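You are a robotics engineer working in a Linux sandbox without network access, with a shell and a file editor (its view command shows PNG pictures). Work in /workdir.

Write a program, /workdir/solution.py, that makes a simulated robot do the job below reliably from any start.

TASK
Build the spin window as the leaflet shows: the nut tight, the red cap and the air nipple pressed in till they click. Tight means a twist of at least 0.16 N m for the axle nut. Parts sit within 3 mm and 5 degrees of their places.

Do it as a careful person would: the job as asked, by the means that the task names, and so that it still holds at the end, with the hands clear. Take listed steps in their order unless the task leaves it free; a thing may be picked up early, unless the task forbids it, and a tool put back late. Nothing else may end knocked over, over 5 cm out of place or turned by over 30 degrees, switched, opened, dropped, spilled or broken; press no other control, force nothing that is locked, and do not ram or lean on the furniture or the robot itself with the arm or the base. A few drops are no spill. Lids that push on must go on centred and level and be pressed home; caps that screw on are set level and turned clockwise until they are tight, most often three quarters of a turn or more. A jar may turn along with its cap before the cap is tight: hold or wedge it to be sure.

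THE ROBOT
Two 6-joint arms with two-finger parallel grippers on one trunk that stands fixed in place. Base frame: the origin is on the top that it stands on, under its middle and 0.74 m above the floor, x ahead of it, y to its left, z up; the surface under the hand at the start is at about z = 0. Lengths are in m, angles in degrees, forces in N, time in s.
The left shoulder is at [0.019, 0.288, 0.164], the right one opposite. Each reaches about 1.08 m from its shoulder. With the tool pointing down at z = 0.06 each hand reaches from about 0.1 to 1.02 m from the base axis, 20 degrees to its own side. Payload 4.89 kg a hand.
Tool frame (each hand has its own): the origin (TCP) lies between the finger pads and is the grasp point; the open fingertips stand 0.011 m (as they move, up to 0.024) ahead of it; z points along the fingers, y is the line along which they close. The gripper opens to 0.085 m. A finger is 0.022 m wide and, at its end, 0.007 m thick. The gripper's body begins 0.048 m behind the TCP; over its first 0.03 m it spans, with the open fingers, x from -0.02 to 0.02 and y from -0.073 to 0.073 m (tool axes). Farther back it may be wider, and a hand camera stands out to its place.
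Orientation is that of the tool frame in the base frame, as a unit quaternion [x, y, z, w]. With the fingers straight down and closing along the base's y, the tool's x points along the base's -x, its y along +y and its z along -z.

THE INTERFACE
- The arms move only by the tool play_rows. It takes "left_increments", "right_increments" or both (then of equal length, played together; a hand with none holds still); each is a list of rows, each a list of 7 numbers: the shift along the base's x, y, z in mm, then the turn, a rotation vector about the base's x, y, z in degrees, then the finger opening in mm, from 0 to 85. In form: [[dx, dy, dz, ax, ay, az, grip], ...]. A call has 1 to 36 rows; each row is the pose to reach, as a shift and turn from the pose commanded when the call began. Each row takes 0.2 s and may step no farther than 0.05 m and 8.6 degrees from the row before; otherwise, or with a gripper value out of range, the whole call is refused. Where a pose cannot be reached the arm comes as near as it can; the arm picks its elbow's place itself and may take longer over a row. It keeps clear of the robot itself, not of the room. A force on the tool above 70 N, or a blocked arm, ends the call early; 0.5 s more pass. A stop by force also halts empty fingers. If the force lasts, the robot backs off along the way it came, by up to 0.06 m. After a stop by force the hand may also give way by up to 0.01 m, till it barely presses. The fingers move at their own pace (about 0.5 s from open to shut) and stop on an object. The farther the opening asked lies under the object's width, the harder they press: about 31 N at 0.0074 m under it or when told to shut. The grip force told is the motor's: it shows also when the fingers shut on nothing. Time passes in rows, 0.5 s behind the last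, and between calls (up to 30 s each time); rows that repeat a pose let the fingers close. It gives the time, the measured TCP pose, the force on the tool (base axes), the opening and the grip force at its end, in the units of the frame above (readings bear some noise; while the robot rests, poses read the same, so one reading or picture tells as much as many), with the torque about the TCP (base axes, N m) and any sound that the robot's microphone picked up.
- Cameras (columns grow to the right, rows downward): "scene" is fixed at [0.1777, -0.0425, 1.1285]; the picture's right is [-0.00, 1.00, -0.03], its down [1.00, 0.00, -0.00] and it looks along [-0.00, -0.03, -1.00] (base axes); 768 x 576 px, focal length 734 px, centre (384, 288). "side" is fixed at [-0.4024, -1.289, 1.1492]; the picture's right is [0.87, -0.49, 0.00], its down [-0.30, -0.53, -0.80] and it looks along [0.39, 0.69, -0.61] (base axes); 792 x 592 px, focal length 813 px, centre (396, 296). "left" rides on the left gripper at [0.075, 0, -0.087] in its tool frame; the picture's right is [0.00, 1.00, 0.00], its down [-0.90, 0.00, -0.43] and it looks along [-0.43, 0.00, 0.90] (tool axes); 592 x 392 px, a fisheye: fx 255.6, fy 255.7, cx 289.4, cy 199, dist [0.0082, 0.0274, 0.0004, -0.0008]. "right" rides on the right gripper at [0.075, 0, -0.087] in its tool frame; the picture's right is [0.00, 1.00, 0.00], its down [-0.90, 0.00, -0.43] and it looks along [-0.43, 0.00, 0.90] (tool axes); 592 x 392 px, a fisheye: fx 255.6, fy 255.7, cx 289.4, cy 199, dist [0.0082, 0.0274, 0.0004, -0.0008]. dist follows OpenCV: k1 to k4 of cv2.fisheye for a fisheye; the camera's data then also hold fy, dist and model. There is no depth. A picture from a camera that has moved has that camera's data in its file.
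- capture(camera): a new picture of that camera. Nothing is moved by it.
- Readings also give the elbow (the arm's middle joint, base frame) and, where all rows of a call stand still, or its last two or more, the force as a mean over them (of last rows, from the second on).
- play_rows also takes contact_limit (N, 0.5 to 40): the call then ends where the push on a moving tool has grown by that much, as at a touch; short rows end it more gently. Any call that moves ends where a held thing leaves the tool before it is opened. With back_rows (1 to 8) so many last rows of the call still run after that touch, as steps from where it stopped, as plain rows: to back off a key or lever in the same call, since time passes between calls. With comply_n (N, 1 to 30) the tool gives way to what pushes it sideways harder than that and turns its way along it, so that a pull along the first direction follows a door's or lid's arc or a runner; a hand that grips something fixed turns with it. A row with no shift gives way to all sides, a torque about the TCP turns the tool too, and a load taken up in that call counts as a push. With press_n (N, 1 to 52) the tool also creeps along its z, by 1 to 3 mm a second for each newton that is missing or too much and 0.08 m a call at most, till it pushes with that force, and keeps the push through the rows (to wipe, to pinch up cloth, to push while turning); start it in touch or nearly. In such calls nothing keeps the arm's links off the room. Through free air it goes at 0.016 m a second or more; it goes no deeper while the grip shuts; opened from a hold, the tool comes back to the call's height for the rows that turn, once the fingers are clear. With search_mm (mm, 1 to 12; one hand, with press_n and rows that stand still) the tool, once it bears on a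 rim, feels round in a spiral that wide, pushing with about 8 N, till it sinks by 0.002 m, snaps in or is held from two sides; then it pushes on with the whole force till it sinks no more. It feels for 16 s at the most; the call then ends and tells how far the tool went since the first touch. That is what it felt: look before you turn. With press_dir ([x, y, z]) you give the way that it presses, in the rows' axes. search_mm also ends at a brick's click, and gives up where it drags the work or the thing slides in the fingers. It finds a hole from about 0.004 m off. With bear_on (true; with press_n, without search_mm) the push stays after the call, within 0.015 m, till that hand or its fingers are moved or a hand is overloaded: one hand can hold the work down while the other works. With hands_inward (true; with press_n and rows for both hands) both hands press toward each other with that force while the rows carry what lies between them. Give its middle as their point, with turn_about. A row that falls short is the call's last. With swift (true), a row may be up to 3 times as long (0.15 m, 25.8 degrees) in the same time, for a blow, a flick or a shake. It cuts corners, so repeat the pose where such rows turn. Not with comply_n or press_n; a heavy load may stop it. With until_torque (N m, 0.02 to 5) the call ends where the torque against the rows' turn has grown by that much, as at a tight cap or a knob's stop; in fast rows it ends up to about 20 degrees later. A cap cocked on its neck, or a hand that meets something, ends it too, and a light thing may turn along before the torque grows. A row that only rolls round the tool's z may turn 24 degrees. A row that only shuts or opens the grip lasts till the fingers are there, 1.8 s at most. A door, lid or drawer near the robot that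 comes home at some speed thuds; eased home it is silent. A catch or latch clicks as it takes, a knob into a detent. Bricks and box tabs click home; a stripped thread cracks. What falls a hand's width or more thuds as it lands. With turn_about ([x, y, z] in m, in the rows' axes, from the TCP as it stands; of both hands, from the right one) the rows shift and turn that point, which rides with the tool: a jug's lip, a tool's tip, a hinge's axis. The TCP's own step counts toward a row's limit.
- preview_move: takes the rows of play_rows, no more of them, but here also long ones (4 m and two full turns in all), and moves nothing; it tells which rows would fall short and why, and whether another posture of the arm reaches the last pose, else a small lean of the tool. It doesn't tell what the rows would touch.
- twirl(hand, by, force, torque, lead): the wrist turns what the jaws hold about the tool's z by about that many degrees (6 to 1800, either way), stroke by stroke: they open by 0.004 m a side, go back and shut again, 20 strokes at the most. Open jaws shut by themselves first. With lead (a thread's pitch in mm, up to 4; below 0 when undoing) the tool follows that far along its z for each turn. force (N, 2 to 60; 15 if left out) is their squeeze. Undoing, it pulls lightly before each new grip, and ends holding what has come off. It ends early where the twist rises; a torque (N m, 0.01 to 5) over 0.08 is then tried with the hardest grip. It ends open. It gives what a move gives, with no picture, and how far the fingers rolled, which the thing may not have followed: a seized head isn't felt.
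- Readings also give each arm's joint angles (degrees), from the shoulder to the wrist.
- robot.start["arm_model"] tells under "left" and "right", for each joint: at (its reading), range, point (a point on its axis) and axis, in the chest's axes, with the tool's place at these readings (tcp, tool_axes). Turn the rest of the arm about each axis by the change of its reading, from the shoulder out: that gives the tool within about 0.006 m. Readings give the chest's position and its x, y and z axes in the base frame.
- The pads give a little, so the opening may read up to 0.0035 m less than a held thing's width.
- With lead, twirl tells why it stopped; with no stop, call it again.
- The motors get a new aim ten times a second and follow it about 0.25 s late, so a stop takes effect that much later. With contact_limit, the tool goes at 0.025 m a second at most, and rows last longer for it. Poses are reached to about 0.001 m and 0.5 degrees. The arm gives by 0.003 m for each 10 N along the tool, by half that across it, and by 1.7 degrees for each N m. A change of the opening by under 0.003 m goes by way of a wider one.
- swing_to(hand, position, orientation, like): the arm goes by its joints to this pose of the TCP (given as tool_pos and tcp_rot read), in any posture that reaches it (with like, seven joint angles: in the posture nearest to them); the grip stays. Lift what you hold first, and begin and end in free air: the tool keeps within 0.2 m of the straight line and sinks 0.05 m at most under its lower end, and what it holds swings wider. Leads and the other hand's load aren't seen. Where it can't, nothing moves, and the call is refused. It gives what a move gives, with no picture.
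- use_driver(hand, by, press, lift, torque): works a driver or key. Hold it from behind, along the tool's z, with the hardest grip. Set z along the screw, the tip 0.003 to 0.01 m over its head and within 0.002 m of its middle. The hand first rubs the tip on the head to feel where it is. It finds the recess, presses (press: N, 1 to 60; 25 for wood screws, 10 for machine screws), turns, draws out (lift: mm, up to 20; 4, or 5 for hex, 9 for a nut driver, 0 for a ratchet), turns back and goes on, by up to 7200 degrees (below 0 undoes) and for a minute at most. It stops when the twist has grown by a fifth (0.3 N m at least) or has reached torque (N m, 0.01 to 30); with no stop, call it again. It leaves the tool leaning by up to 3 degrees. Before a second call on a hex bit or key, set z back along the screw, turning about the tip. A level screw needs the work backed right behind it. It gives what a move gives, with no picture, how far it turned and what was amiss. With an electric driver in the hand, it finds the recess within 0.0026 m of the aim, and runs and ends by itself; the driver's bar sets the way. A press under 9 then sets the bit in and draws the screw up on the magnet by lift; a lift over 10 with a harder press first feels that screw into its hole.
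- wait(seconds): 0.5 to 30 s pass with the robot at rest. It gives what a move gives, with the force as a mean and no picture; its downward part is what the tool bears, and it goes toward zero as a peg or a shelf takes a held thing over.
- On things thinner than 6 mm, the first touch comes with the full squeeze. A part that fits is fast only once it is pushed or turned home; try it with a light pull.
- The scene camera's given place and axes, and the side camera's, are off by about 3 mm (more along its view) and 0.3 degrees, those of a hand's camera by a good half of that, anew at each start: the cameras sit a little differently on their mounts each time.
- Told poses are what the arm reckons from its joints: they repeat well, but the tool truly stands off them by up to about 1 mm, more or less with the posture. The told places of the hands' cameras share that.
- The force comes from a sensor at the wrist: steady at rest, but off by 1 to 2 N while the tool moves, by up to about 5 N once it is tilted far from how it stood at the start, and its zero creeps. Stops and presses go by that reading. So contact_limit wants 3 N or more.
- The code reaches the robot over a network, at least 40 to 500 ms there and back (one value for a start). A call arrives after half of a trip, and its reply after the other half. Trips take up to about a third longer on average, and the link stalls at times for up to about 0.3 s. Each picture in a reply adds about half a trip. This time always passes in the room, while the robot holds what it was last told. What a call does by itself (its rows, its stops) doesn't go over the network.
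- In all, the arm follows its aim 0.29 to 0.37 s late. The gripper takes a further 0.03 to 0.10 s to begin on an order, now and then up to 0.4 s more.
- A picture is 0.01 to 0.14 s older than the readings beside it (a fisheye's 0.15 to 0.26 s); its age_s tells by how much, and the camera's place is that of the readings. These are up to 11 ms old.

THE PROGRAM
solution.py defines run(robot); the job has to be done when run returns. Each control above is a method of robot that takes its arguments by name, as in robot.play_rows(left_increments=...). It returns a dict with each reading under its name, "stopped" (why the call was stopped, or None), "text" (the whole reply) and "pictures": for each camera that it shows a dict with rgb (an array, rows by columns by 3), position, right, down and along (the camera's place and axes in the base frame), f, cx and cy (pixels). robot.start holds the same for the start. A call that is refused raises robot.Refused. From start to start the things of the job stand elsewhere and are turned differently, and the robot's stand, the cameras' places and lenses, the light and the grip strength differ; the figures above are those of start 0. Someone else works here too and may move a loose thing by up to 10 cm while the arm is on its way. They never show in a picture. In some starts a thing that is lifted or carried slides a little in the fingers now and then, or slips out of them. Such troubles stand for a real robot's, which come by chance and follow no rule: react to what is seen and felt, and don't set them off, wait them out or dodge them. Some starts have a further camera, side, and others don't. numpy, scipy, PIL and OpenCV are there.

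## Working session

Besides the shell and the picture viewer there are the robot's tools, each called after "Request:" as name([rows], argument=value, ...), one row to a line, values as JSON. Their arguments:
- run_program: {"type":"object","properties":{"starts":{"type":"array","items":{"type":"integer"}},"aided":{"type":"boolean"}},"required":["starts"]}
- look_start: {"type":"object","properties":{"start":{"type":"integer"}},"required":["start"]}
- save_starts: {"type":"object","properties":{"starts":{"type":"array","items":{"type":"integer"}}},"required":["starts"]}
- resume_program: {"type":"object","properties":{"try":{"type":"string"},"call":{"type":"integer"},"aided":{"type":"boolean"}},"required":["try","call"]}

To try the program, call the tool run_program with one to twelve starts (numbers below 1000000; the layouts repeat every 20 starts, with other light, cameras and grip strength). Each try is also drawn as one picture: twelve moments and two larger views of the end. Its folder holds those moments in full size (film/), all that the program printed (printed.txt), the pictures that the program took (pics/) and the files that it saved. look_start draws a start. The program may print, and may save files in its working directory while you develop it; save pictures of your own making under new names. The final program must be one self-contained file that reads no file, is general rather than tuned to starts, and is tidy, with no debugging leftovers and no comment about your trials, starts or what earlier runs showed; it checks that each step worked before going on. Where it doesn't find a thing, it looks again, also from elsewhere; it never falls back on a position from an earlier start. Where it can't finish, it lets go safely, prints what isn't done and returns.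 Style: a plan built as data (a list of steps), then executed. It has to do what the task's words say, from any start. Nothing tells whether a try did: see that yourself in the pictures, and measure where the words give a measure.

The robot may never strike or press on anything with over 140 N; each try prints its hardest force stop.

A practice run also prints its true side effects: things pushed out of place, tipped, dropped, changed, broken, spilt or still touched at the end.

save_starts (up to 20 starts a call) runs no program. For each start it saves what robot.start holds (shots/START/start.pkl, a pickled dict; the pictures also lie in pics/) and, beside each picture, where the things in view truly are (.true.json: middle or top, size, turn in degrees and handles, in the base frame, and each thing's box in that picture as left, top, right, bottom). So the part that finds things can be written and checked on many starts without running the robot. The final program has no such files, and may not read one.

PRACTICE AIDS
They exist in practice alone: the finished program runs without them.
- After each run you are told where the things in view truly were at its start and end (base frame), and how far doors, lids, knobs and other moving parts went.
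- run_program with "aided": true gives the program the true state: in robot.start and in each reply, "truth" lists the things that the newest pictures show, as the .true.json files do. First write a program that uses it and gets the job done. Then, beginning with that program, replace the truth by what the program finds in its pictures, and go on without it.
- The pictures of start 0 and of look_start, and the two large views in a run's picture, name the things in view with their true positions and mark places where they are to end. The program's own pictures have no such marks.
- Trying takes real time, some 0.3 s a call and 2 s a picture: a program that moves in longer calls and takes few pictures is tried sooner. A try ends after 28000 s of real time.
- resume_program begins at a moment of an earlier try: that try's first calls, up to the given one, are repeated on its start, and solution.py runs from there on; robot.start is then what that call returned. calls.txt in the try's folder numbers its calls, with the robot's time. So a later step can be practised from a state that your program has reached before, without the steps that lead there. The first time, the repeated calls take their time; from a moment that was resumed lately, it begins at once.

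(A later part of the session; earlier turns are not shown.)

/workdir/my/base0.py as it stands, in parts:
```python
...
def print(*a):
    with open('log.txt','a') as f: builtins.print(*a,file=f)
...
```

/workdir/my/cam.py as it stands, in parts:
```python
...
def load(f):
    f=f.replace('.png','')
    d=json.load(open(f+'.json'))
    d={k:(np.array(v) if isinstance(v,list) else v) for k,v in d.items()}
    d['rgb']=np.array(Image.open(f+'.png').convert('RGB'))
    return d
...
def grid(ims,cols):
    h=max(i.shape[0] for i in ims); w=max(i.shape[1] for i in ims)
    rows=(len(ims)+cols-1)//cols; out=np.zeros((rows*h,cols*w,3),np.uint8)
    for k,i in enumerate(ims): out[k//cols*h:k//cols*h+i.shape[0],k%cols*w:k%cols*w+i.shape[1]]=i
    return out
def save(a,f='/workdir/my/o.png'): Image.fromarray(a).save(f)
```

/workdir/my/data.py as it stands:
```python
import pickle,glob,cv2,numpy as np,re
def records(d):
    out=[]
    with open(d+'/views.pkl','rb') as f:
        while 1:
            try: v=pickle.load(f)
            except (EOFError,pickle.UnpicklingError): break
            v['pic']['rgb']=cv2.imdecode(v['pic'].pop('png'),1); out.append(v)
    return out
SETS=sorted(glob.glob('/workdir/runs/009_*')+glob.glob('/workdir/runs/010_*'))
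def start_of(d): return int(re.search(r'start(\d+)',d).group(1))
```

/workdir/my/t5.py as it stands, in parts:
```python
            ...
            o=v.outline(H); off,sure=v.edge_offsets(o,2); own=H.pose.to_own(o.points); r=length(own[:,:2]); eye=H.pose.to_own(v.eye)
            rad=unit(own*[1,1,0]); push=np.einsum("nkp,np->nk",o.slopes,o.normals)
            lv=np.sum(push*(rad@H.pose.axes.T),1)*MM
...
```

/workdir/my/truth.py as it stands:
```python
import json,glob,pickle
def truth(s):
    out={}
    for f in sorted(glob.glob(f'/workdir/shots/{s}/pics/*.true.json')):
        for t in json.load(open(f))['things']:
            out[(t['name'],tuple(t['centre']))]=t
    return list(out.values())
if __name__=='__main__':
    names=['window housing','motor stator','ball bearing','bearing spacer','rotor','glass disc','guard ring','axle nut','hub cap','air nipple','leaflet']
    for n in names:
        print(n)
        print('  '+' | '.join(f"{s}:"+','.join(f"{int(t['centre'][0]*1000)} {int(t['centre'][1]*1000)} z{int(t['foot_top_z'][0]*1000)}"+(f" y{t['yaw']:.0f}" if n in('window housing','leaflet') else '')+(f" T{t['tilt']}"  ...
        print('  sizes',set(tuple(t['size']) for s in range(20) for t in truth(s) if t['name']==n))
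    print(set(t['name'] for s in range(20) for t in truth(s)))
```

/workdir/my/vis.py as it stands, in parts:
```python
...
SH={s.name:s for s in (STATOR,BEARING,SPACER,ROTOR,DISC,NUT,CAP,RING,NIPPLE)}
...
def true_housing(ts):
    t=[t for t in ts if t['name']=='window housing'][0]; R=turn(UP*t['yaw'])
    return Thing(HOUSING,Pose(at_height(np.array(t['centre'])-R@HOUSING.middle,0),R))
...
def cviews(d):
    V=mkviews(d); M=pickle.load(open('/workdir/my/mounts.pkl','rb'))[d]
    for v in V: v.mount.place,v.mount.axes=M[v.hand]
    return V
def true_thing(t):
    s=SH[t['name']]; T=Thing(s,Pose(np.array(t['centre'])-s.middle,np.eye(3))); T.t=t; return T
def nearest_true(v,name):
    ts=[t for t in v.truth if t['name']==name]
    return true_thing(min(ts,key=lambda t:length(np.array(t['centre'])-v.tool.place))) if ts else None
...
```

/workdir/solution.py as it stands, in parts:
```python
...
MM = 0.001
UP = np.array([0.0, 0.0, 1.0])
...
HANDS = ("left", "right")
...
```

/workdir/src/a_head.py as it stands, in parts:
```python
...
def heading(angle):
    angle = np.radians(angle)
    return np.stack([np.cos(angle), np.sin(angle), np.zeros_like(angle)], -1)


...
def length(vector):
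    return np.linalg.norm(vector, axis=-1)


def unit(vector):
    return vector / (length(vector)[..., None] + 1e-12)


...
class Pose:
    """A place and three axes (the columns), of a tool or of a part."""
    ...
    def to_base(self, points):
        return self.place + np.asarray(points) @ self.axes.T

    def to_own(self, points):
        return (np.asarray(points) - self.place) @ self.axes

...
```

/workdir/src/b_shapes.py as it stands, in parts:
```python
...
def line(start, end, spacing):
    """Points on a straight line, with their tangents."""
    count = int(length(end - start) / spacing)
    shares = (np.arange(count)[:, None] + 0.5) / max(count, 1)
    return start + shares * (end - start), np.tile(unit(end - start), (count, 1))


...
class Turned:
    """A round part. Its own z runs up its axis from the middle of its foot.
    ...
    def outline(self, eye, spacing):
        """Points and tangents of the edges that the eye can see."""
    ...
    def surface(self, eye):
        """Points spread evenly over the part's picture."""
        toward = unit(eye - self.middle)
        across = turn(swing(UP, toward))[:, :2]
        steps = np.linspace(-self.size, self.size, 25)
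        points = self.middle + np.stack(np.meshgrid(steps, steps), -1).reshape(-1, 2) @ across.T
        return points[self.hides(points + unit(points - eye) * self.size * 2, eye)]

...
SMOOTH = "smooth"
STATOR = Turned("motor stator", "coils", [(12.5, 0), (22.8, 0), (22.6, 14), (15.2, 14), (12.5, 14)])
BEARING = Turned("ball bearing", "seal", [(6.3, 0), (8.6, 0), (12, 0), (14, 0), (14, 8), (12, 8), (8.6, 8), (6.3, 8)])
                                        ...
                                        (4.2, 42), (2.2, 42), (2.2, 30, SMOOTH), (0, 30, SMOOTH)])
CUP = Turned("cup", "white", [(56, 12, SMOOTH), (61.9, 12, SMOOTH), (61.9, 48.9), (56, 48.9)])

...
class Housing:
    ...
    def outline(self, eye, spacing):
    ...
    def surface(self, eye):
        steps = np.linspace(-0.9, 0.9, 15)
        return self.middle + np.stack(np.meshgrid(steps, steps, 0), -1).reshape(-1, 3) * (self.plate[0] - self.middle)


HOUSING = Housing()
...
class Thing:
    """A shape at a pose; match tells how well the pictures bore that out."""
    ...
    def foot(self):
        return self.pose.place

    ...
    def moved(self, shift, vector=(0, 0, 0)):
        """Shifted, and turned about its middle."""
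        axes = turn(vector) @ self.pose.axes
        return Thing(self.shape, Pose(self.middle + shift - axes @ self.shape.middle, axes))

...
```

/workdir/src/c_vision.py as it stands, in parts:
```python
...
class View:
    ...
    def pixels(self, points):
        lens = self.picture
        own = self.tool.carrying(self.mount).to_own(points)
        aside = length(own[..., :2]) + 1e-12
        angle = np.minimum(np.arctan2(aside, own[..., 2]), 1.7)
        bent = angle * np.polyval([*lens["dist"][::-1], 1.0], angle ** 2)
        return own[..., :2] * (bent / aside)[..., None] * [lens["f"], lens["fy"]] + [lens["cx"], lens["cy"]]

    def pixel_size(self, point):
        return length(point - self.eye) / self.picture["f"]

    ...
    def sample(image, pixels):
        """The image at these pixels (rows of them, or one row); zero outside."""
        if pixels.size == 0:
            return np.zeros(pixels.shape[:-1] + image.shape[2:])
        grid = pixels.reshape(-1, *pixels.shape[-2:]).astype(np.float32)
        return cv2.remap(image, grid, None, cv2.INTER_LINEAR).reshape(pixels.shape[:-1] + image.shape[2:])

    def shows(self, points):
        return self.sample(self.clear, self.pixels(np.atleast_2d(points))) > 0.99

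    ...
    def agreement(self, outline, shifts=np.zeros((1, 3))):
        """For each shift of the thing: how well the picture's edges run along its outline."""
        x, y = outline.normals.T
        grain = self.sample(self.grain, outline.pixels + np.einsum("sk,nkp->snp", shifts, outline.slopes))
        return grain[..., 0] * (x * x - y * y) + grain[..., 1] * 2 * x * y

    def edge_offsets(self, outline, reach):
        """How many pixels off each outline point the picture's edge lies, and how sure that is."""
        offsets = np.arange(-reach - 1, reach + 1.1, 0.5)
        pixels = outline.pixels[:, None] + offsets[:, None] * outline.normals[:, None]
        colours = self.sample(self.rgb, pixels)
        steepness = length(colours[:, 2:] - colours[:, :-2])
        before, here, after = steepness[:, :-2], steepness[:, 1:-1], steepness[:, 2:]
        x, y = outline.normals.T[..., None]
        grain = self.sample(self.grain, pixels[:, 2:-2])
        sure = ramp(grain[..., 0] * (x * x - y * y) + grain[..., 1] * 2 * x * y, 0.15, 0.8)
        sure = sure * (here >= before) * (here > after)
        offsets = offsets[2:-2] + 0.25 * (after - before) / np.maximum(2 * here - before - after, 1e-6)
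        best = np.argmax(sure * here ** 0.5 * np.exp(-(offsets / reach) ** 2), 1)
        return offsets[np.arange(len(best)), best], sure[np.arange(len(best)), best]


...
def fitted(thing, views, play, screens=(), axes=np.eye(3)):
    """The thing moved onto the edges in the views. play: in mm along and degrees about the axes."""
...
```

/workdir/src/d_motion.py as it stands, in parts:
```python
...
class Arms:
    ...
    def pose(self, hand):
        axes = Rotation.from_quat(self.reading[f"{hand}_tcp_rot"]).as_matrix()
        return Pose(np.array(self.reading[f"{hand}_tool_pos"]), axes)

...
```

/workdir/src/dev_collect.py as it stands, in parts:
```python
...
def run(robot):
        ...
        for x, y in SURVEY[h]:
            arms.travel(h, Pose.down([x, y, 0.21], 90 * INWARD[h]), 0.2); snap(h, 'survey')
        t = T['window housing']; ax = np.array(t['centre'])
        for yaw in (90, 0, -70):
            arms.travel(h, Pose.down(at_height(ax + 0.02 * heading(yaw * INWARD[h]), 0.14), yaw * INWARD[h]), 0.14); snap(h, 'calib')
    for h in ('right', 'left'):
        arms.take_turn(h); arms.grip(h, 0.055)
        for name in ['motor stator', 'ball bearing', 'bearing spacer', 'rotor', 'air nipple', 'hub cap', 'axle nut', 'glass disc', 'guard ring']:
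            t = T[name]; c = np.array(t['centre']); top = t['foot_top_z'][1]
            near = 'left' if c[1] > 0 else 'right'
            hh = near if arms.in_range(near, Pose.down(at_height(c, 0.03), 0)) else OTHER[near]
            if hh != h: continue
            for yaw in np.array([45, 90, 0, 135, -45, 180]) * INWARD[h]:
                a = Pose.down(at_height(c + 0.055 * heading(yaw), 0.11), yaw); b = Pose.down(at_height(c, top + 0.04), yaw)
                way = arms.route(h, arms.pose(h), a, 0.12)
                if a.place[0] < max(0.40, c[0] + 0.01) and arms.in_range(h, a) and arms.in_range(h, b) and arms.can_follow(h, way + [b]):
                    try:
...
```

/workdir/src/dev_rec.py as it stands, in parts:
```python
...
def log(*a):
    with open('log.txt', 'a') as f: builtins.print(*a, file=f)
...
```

View /workdir/my/o.png

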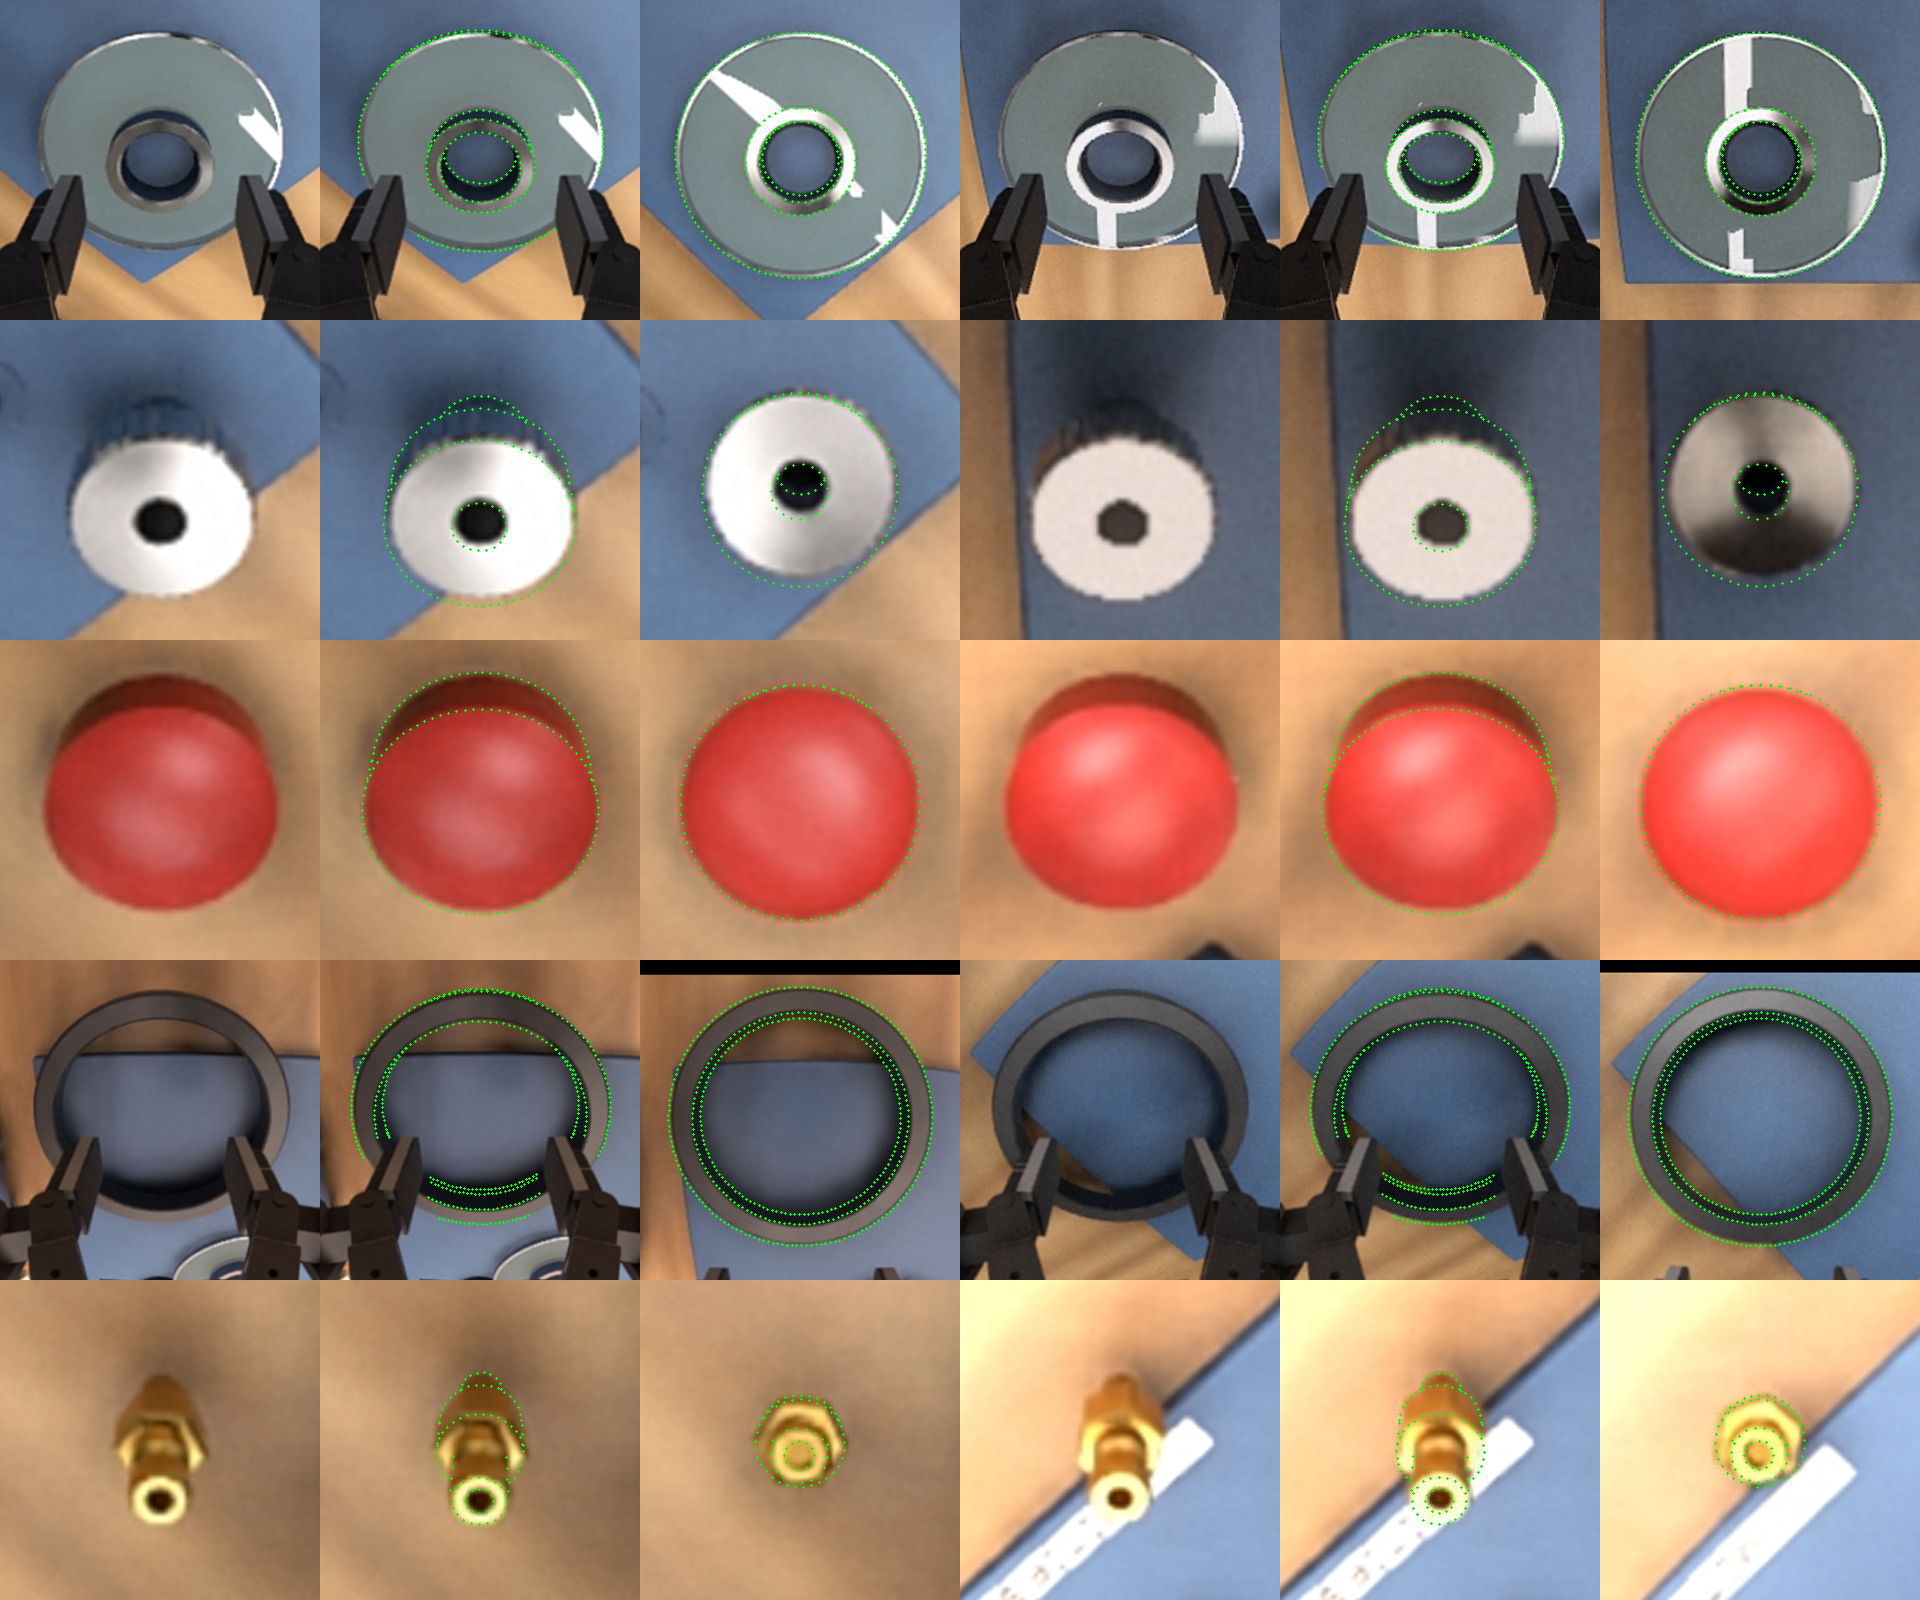

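```bash
cd /workdir/my && cat > t7.py <<'E'
from vis import *
inst={n:[] for n in SH}
for d in SETS:
    V=cviews(d)
    for n in SH:
        vs=[v for v in V if v.tag[2:]==n]
        if len(vs)<2: continue
        T=nearest_true(vs[1],n)
        if T is None or T.t['tilt']: continue
        T=T.moved(UP*(T.t['foot_top_z'][0]-T.foot[2]))
        inst[n].append([fitted(T,vs,(2,2,.05,.01,.01,.01)),vs])
for n in (sys.argv[1].split(',') if len(sys.argv)>1 else SH):
    s=SH[n]; E=s.edges; ne=len(E); I=inst[n]; E0=E.copy()
    for reach in (3,3,2,2,1.5,1.5):
        N=2*ne+2*len(I); A=np.zeros((N,N)); b=np.zeros(N); res=[]
        for g,(T,vs) in enumerate(I):
            for v in vs:
                o=v.outline(T); own=T.pose.to_own(o.points); rz=np.c_[length(own[:,:2]),own[:,2]]
                dist=length(rz[:,None]-E); ids=dist.argmin(1); on=dist.min(1)<1e-6
                off,sure=v.edge_offsets(o,reach); push=np.einsum("nkp,np->nk",o.slopes,o.normals)*MM
                L=np.zeros((len(ids),N)); k=np.arange(len(ids))
                L[k,2*ids]=np.sum(push*(unit(own*[1,1,0])@T.pose.axes.T),1); L[k,2*ids+1]=push[:,2]; L[:,2*ne+2*g:2*ne+2*g+2]=push[:,:2]
                w=on*sure/(1+(off/(reach/2.2))**2)**2
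                A+=(L.T*w)@L; b+=(L.T*w)@off; res.append(np.c_[ids,off,sure,v.agreement(o)[0]][on])
        A[np.arange(N),np.arange(N)]+=1e-3; A[np.arange(2*ne),np.arange(2*ne)]+=3; b[:2*ne]-=3*(E-E0).ravel()/MM
        x=np.linalg.solve(A,b)
        for j in range(ne): s.corners[length(s.corners-E[j]).argmin()]+=x[2*j:2*j+2]*MM
        E+=x[:2*ne].reshape(-1,2)*MM
        s2=Turned('x','x',[tuple(c) for c in np.maximum(s.corners/MM,0)]); s.solid=s2.solid
        for g,e in enumerate(I): e[0]=e[0].moved(np.r_[x[2*ne+2*g:2*ne+2*g+2],0]*MM)
    res=np.vstack(res); print(n,len(I))
    for j in range(ne):
        r=res[res[:,0]==j]
        if len(r): print('  ',E0[j]/MM,'->',E[j]/MM,len(r),'sure %.2f rms %.2f agree %.2f'%(r[:,2].mean(),np.sqrt(np.average(r[:,1]**2,weights=r[:,2]+1e-9)),r[:,3].mean()))
E
time python t7.py
```

```text
motor stator 10
   [12.5  0. ] -> [12.58  0.67] 623 sure 0.69 rms 38.53 agree 0.59
   [22.8  0. ] -> [22.69  0.32] 695 sure 0.78 rms 8.77 agree 0.64
   [22.6 14. ] -> [21.88 12.1 ] 1800 sure 0.75 rms 13.71 agree 0.55
   [15.2 14. ] -> [14.74 14.49] 1200 sure 0.89 rms 11.64 agree 0.82
   [12.5 14. ] -> [12.84 14.18] 1060 sure 0.94 rms 11.26 agree 0.89
ball bearing 12
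   [6.3 0. ] -> [7.23 0.02] 316 sure 0.79 rms 56.13 agree 0.73
   [14.  0.] -> [13.43 -0.91] 484 sure 0.54 rms 6.72 agree 0.51
   [14.  8.] -> [13.69  7.79] 1600 sure 1.00 rms 0.36 agree 0.96
   [12.  8.] -> [11.46  8.02] 1336 sure 1.00 rms 0.32 agree 0.96
   [8.6 8. ] -> [8.45 7.87] 983 sure 1.00 rms 0.32 agree 0.95
   [6.3 8. ] -> [6.39 7.33] 740 sure 0.99 rms 0.37 agree 0.95
bearing spacer 12
   [6.4 0. ] -> [ 7.66 -0.87] 319 sure 0.76 rms 32.20 agree 0.62
   [9. 0.] -> [ 8.6  -2.99] 583 sure 0.87 rms 21.47 agree 0.72
   [ 9. 12.] -> [ 8.91 11.46] 1038 sure 1.00 rms 0.27 agree 0.96
   [ 6.4 12. ] -> [ 6.41 10.98] 740 sure 1.00 rms 0.38 agree 0.97
rotor 5
   [24.  0.] -> [23.28 -0.38] 39 sure 0.48 rms 16.93 agree 0.45
   [27.5  0. ] -> [27.26  0.07] 183 sure 0.94 rms 7.92 agree 0.89
   [27.5 17. ] -> [27.47 16.94] 670 sure 0.97 rms 1.67 agree 0.91
   [21. 21.] -> [20.97 20.29] 179 sure 0.93 rms 1.36 agree 0.88
   [21.  45.5] -> [20.96 45.79] 710 sure 0.79 rms 11.69 agree 0.73
   [16.  45.5] -> [15.93 45.99] 190 sure 0.83 rms 1.75 agree 0.78
   [15.  54.5] -> [14.63 54.59] 500 sure 0.83 rms 18.42 agree 0.77
   [11.5 54.5] -> [10.68 54.97] 360 sure 1.00 rms 0.25 agree 0.98
   [14.5 17. ] -> [14.08 16.77] 151 sure 0.44 rms 56.11 agree 0.44
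glass disc 8
   [16.4  0. ] -> [16.68  0.28] 457 sure 0.64 rms 105.78 agree 0.75
   [53.5  1. ] -> [52.76  1.21] 141 sure 0.95 rms 0.50 agree 0.85
   [53.5  6. ] -> [53.38  5.98] 1795 sure 0.94 rms 2.12 agree 0.85
   [22.  6.] -> [22.01  5.13] 269 sure 0.92 rms 8.24 agree 0.84
   [22. 15.] -> [21.75 14.65] 816 sure 0.88 rms 11.40 agree 0.79
   [16.4 15. ] -> [16.7  13.63] 624 sure 0.98 rms 1.88 agree 0.91
axle nut 12
   [4.5 0. ] -> [ 4.2  -0.06] 98 sure 0.51 rms 132.07 agree 0.44
   [9. 0.] -> [8.6  0.23] 200 sure 0.51 rms 9.88 agree 0.43
   [15. 20.] -> [14.01 18.56] 589 sure 0.59 rms 9.89 agree 0.51
   [15. 32.] -> [14.18 31.34] 1682 sure 0.97 rms 1.26 agree 0.90
   [ 4.3 32. ] -> [ 4.01 31.52] 463 sure 0.99 rms 0.34 agree 0.96
hub cap 9
   [18.  0.] -> [17.73 -0.21] 382 sure 0.98 rms 4.96 agree 0.89
   [18.  14.5] -> [17.94 13.  ] 1516 sure 0.99 rms 5.79 agree 0.89
guard ring 8
   [59.  0.] -> [58.54 -0.52] 736 sure 0.65 rms 5.25 agree 0.66
   [67.  0.] -> [66.57 -0.02] 151 sure 0.98 rms 1.02 agree 0.89
   [67. 24.] -> [66.88 22.42] 2200 sure 0.98 rms 3.96 agree 0.91
   [54. 24.] -> [55.5  23.15] 1859 sure 0.99 rms 0.78 agree 0.89
   [54. 10.] -> [54.58  9.54] 1652 sure 0.67 rms 7.35 agree 0.59
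air nipple 12
   [4. 0.] -> [3.85 0.32] 113 sure 0.88 rms 5.84 agree 0.76
   [ 7.4 14. ] -> [ 7.36 14.49] 472 sure 0.70 rms 26.53 agree 0.56
   [ 7.4 26. ] -> [ 6.81 25.7 ] 663 sure 0.73 rms 18.91 agree 0.56
   [ 4.2 42. ] -> [ 4.12 41.76] 452 sure 0.96 rms 0.76 agree 0.86
   [ 2.2 42. ] -> [ 2.1  41.79] 288 sure 0.86 rms 24.89 agree 0.75
real	0m10.783s
user	0m9.747s
sys	0m1.032s
```

```bash
cd /workdir && python - <<'E'
s=open('src/b_shapes.py').read()
a=s.index('STATOR = Turned'); b=s.index('CUP = Turned')
s=s[:a]+'''STATOR = Turned("motor stator", "coils", [(12.6, 0), (22.7, 0), (22.2, 12.4), (14.8, 12.4, SMOOTH), (14.8, 14), (12.8, 14)])
BEARING = Turned("ball bearing", "seal", [(6.4, 0.4), (8.5, 0), (11.5, 0), (13.8, 0.2), (13.8, 7.8), (11.5, 8), (8.5, 8), (6.4, 7.6)])
SPACER = Turned("bearing spacer", "brass", [(6.4, 0.7), (8, 0, SMOOTH), (8.9, 0.4), (8.9, 11.6), (8, 12, SMOOTH), (6.4, 11.3)])
ROTOR = Turned("rotor", "blue", [(23.5, 0), (27.4, 0), (27.4, 17), (21, 20.3), (21, 45.9), (16, 45.9), (16, 52.5, SMOOTH),
                                 (14.6, 54.8), (10.7, 54.8), (10.7, 43, SMOOTH), (14.2, 43, SMOOTH), (14.2, 17),
                                 (23.5, 15, SMOOTH)])
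DISC = Turned("glass disc", "glass", [(16.7, 0), (22, 0), (22, 1.2, SMOOTH), (53, 1.2), (53.3, 5.8), (22, 5.3), (21.8, 14.8),
                                      (16.7, 13.8)])
NUT = Turned("axle nut", "steel", [(4.2, 0), (8.7, 0), (8.7, 19.5), (14.2, 19.5), (14.2, 31.5), (4, 31.5)])
CAP = Turned("hub cap", "red", [(0, 11, SMOOTH), (15.5, 11, SMOOTH), (15.5, 0), (17.9, 0), (17.9, 13), (10, 16.8, SMOOTH),
                                (0, 18, SMOOTH)])
RING = Turned("guard ring", "black", [(62.5, 0), (66.8, 0), (66.8, 22.6), (61, 24, SMOOTH), (55.5, 23.2), (55.5, 8),
                                      (62.5, 8, SMOOTH)])
NIPPLE = Turned("air nipple", "brass", [(0, 0, SMOOTH), (3.9, 0), (3.9, 14), (7.3, 14.3), (7.1, 25.7), (4.5, 26, SMOOTH),
                                        (4.5, 41, SMOOTH), (4.1, 41.8), (2.1, 41.8), (2.1, 30, SMOOTH), (0, 30, SMOOTH)])
'''+s[b:]
open('src/b_shapes.py','w').write(s)
s=open('src/c_vision.py').read()
s=s.replace("offsets = offsets[2:-2] + 0.25 * (after - before) / np.maximum(2 * here - before - after, 1e-6)","offsets = offsets[2:-2] + 0.25 * np.clip((after - before) / (abs(2 * here - before - after) + 1e-6), -1, 1)")
open('src/c_vision.py','w').write(s)
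E
cd my && python t7.py "guard ring,hub cap,bearing spacer" && python - <<'E'
from truth import truth
print(set(t['name'] for s in range(20) for t in truth(s)))
E
cat > mkgt.py <<'E'
# fitted poses (incl. tilt) of every part for each data set, as at the survey
from vis import *
GT={}
for d in SETS:
    V=cviews(d); S=[v for v in V if v.tag in('survey','calib')]; out=[]
    seen={}
    for v in S:
        for t in v.truth: seen.setdefault((t['name'],tuple(t['centre'])),(t,[]))[1].append(v)
    for (n,c),(t,vs) in seen.items():
        if n=='window housing': T=true_housing([t])
        elif n in SH:
            T=true_thing(t); ws=sorted([v for v in vs if v.shows(T.middle)[0]],key=lambda v:v.pixel_size(T.middle))[:4]
            if not ws: continue
            if t['tilt']: T=max((fitted(T.moved(0,t['tilt']*heading(a)),ws,(2,2,1,3,3,.01)) for a in range(0,360,45)),key=lambda x:x.match)
            else: T=fitted(T,ws,(2,2,1,.01,.01,.01))
        else: continue
        out.append((n,T.pose.place,T.pose.axes,T.match,[v.n for v in vs]))
    GT[d]=out; print(start_of(d),[(o[0].split()[-1],round(float(o[3]),2)) for o in out])
pickle.dump(GT,open('gt.pkl','wb'))
E
time python mkgt.py
```

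```text
guard ring 8
   [62.5  0. ] -> [62.57  0.09] 207 sure 0.27 rms 0.76 agree 0.25
   [66.8  0. ] -> [66.66 -0.04] 147 sure 0.98 rms 0.50 agree 0.88
   [66.8 22.6] -> [66.96 22.24] 2200 sure 0.98 rms 0.35 agree 0.91
   [55.5 23.2] -> [55.77 22.6 ] 1874 sure 0.98 rms 0.57 agree 0.90
   [55.5  8. ] -> [54.86  8.66] 1726 sure 0.68 rms 0.44 agree 0.60
hub cap 9
   [17.9  0. ] -> [17.75 -0.24] 396 sure 0.98 rms 0.23 agree 0.89
   [17.9 13. ] -> [17.94 12.92] 1518 sure 0.99 rms 0.30 agree 0.89
bearing spacer 12
   [6.4 0.7] -> [ 7.61 -0.65] 313 sure 0.78 rms 0.62 agree 0.64
   [8.9 0.4] -> [ 8.48 -2.41] 550 sure 0.85 rms 0.82 agree 0.70
   [ 8.9 11.6] -> [ 8.92 11.42] 1038 sure 1.00 rms 0.27 agree 0.96
   [ 6.4 11.3] -> [ 6.41 10.89] 738 sure 1.00 rms 0.37 agree 0.97
{'rotor', 'grey t-shirt', 'window housing', 'motor stator', 'collet board', 'hub cap', 'end mill board', 'glass board', 'guard ring', 'ball bearing', 'bearing spacer', 'collet nut', 'motor board', 'axle nut', 'setting block', 'air nipple', 'leaflet', 'blue t-shirt', 'glass disc'}
26 [('housing', 0.0), ('stator', 0.52), ('bearing', 0.82), ('spacer', 0.78), ('bearing', 0.74), ('rotor', 0.91), ('disc', 0.71), ('ring', 0.85), ('nut', 0.56), ('cap', 0.84), ('nipple', 0.45)]
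38 [('housing', 0.0), ('stator', 0.55), ('bearing', 0.83), ('spacer', 0.78), ('bearing', 0.77), ('rotor', 0.8), ('disc', 0.75), ('ring', 0.84), ('nut', 0.7), ('cap', 0.84), ('nipple', 0.59)]
20 [('housing', 0.0), ('stator', 0.59), ('bearing', 0.85), ('spacer', 0.79), ('bearing', 0.77), ('rotor', 0.84), ('disc', 0.79), ('ring', 0.81), ('nut', 0.76), ('cap', 0.85), ('nipple', 0.51)]
21 [('housing', 0.0), ('stator', 0.57), ('bearing', 0.76), ('spacer', 0.76), ('bearing', 0.75), ('rotor', 0.77), ('disc', 0.76), ('ring', 0.67), ('nut', 0.71), ('cap', 0.88), ('nipple', 0.45)]
22 [('housing', 0.0), ('stator', 0.61), ('bearing', 0.74), ('spacer', 0.75), ('bearing', 0.73), ('rotor', 0.74), ('disc', 0.79), ('ring', 0.8), ('nut', 0.71), ('cap', 0.81), ('nipple', 0.43)]
24 [('housing', 0.0), ('stator', 0.6), ('bearing', 0.82), ('spacer', 0.77), ('bearing', 0.77), ('rotor', 0.76), ('disc', 0.8), ('ring', 0.84), ('nut', 0.67), ('cap', 0.86), ('nipple', 0.55)]
25 [('housing', 0.0), ('stator', 0.52), ('bearing', 0.83), ('spacer', 0.79), ('bearing', 0.74), ('rotor', 0.65), ('disc', 0.75), ('ring', 0.82), ('nut', 0.71), ('cap', 0.9), ('nipple', 0.56)]
27 [('housing', 0.0), ('stator', 0.49), ('bearing', 0.78), ('spacer', 0.77), ('bearing', 0.74), ('rotor', 0.81), ('disc', 0.75), ('ring', 0.82), ('nut', 0.71), ('cap', 0.85), ('nipple', 0.59)]
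28 [('housing', 0.0), ('stator', 0.63), ('bearing', 0.79), ('spacer', 0.76), ('bearing', 0.71), ('rotor', 0.78), ('disc', 0.73), ('ring', 0.8), ('nut', 0.6), ('cap', 0.87), ('nipple', 0.42)]
30 [('housing', 0.0), ('stator', 0.53), ('bearing', 0.72), ('spacer', 0.77), ('bearing', 0.76), ('rotor', 0.84), ('disc', 0.75), ('ring', 0.83), ('nut', 0.62), ('cap', 0.87), ('nipple', 0.54), ('housing', 0.0)]
32 [('housing', 0.0), ('stator', 0.47), ('bearing', 0.8), ('spacer', 0.76), ('bearing', 0.74), ('rotor', 0.64), ('disc', 0.72), ('ring', 0.82), ('nut', 0.75), ('cap', 0.86), ('nipple', 0.4)]
33 [('housing', 0.0), ('stator', 0.54), ('bearing', 0.83), ('spacer', 0.78), ('bearing', 0.77), ('rotor', 0.84), ('disc', 0.78), ('ring', 0.85), ('nut', 0.79), ('cap', 0.84), ('nipple', 0.63)]
real	0m16.245s
user	0m16.156s
sys	0m0.084s
```

```bash
cd /workdir/my && python - <<'E'
from truth import truth
import glob,cam
L=set()
for s in range(20):
    for t in truth(s):
        if t['name'] in('collet board','end mill board','collet nut','setting block'): print(s,t['name'],t['centre'],t['size']); L.add(s)
fs=[f for s in sorted(L) for f in glob.glob(f'/workdir/shots/{s}/pics/*_s*.png')][:4]; print(fs)
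cam.save(cam.grid([cam.load(f)['rgb'] for f in fs],2))
E
```

```text
0 end mill board [0.445, -0.395, 0.717] [0.15, 0.22, 0.034]
1 end mill board [0.495, -0.495, 0.717] [0.15, 0.22, 0.034]
1 setting block [0.492, -0.035, 0.767] [0.26, 0.191, 0.133]
9 end mill board [0.495, -0.295, 0.717] [0.15, 0.22, 0.034]
16 collet board [0.545, 0.425, 0.709] [0.17, 0.22, 0.018]
16 collet nut [0.479, 0.467, 0.721] [0.05, 0.05, 0.022]
['/workdir/shots/0/pics/000_scene.png', '/workdir/shots/0/pics/000_side.png', '/workdir/shots/1/pics/000_scene.png', '/workdir/shots/1/pics/000_side.png']
```

View /workdir/my/o.png

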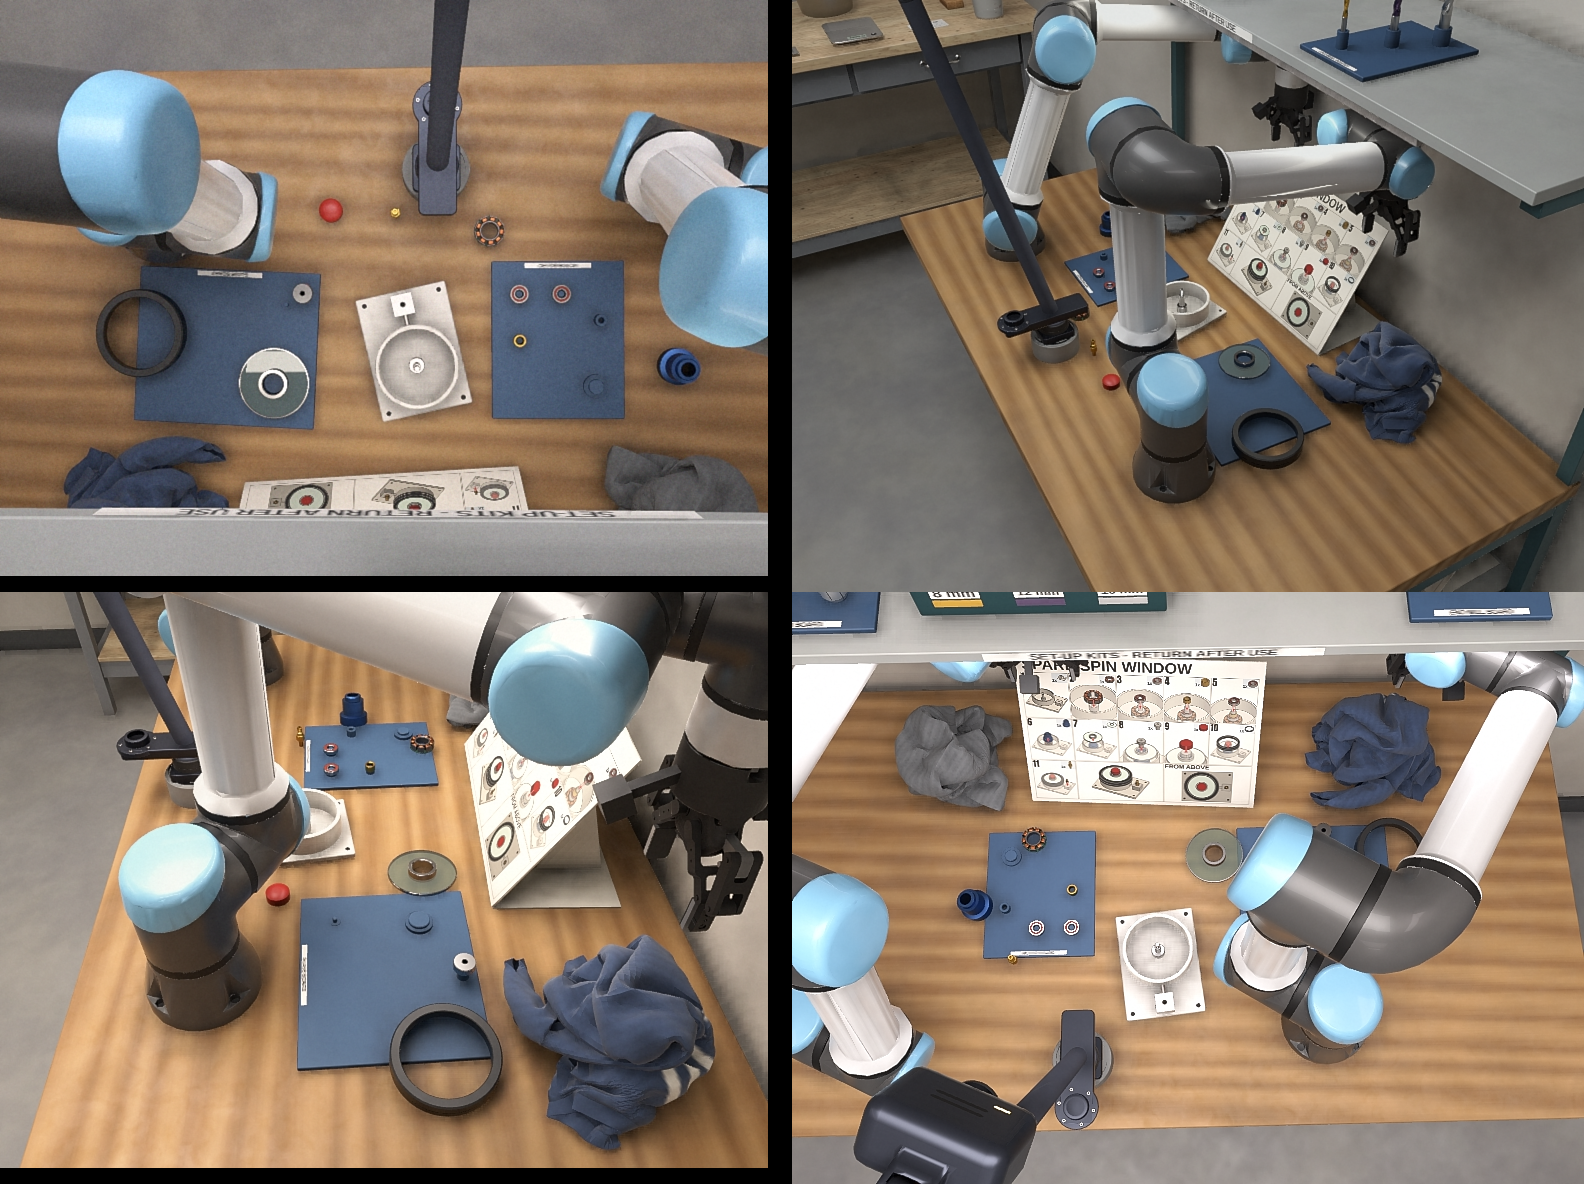

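```bash
cd /workdir && sed -i 's/RING = Turned("guard ring", "black", \[(62.5, 0), (66.8, 0), (66.8, 22.6), (61, 24, SMOOTH), (55.5, 23.2), (55.5, 8),/RING = Turned("guard ring", "black", [(62.5, 0, SMOOTH), (66.8, 0), (67, 22.2), (61, 24, SMOOTH), (55.7, 22.6), (55, 8.5),/; s/(62.5, 8, SMOOTH)\])/(62.5, 8.5, SMOOTH)])/' src/b_shapes.py && cd my && cat >> vis.py <<'E'
SH['window housing']=HOUSING
def gt(d):
    out=[]
    for n,p,a,m,ns in pickle.load(open('/workdir/my/gt.pkl','rb'))[d]:
        T=Thing(SH[n],Pose(p,a),m); T.ns=ns; out.append(T)
    return out
E
cat > t8.py <<'E'
from vis import *
names=list(SH)+['bg']; D={n:[] for n in names}
for d in SETS:
    V=[v for v in cviews(d) if v.tag=='survey']; G=gt(d); wb={h:[] for h in HANDS}; gr={h:[] for h in HANDS}
    for v in V:
        for T in G:
            if v.n not in T.ns: continue
            p=T.pose.to_base(T.shape.surface(T.pose.to_own(v.eye))); p=p[v.shows(p)]
            if len(p) and v.pixel_size(T.middle)<0.0015:
                c=v.sample(v.rgb,v.pixels(p)); D[T.shape.name].append(c)
                if T.shape is HOUSING: wb[v.hand].append(c)
        p=np.random.rand(600,3)*[.35,1,0]+[.08,-.5,0]; p=p[v.shows(p)]; D['bg'].append(v.sample(v.rgb,v.pixels(p))); gr[v.hand].append(D['bg'][-1])
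    for h in HANDS:
        c=np.vstack(wb[h]); c=c[c.max(1)<245]; g=np.vstack(gr[h]); w=g[g[:,0]>g[:,2]*1.5]; b=g[g[:,2]>g[:,0]*1.2]
        f=lambda c:np.r_[np.median(np.log((c[:,[0,2]]+6)/(c[:,[1]]+6)),0),np.median(c.max(1))]
        print(start_of(d),h[0],'white',f(c),'wood',f(w),'board',f(b))
ims=[]
for n in names:
    c=np.vstack(D[n]); l=np.log(c+6); r,b=l[:,0]-l[:,1],l[:,2]-l[:,1]
    im=np.full((450,450,3),110,np.uint8); im[...,1]=140
    for t in np.arange(-1.5,1.6,.25):
        k=int(225+t*150); cv2.line(im,(k,0),(k,449),(90,120,90) if t else (0,0,0),1); cv2.line(im,(0,k),(449,k),(90,120,90) if t else (0,0,0),1)
    o=np.random.permutation(len(c))[:15000]
    im[np.clip(225-b[o]*150,0,449).astype(int),np.clip(225+r[o]*150,0,449).astype(int)]=c[o]
    cv2.putText(im,n,(5,20),0,.6,(255,255,0),1); ims.append(im)
save(grid(ims,4))
E
python t8.py
```

```text
26 l white [  0.05  -0.05 207.83] wood [  0.24  -0.33 191.54] board [ -0.2    0.22 151.87]
26 r white [  0.04  -0.08 199.83] wood [  0.23  -0.35 185.67] board [ -0.19   0.17 149.82]
38 l white [  0.02  -0.03 169.53] wood [  0.21  -0.29 172.69] board [ -0.23   0.24 152.86]
38 r white [  0.     0.05 197.41] wood [  0.21  -0.24 174.78] board [ -0.22   0.31 153.75]
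20 l white [  0.04  -0.05 198.26] wood [  0.23  -0.33 193.25] board [ -0.2    0.2  164.37]
20 r white [  0.04  -0.03 199.44] wood [  0.24  -0.32 179.01] board [ -0.19   0.23 135.64]
21 l white [  0.09  -0.08 201.65] wood [  0.21  -0.33 254.28] board [ -0.15   0.19 212.61]
21 r white [  0.09  -0.07 187.81] wood [  0.29  -0.36 167.57] board [ -0.16   0.2  120.39]
22 l white [ -0.    -0.03 183.72] wood [  0.2   -0.32 167.78] board [ -0.24   0.22 144.88]
22 r white [  0.05  -0.03 195.71] wood [  0.25  -0.32 184.54] board [ -0.18   0.22 138.77]
24 l white [  0.04  -0.03 196.98] wood [  0.23  -0.3  199.97] board [ -0.2    0.22 166.35]
24 r white [  0.14  -0.08 204.91] wood [  0.33  -0.36 207.53] board [ -0.1    0.17 139.91]
25 l white [  0.04  -0.04 205.4 ] wood [  0.24  -0.32 180.73] board [ -0.19   0.22 154.46]
25 r white [  0.04  -0.05 200.82] wood [  0.24  -0.33 208.61] board [ -0.19   0.22 155.51]
27 l white [  0.04  -0.03 196.92] wood [  0.23  -0.31 190.97] board [ -0.2    0.22 151.15]
27 r white [  0.02  -0.04 196.96] wood [  0.21  -0.31 186.22] board [ -0.21   0.21 147.12]
28 l white [  0.02  -0.03 180.56] wood [  0.22  -0.3  170.05] board [ -0.21   0.23 149.4 ]
28 r white [ -0.    -0.   188.55] wood [  0.2   -0.29 175.26] board [ -0.23   0.26 145.66]
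30 l white [  0.01  -0.04 205.93] wood [  0.2   -0.3  199.01] board [ -0.23   0.22 165.13]
30 r white [  0.02  -0.03 208.67] wood [  0.22  -0.31 180.69] board [ -0.22   0.22 140.84]
32 l white [  0.05  -0.04 197.23] wood [  0.25  -0.33 181.55] board [ -0.19   0.22 138.88]
32 r white [ -0.02   0.01 205.86] wood [  0.18  -0.27 187.37] board [ -0.25   0.25 162.57]
33 l white [  0.03  -0.07 195.32] wood [  0.22  -0.33 209.48] board [ -0.21   0.19 168.83]
33 r white [  0.07  -0.07 202.88] wood [  0.26  -0.34 205.05] board [ -0.16   0.18 151.97]
```

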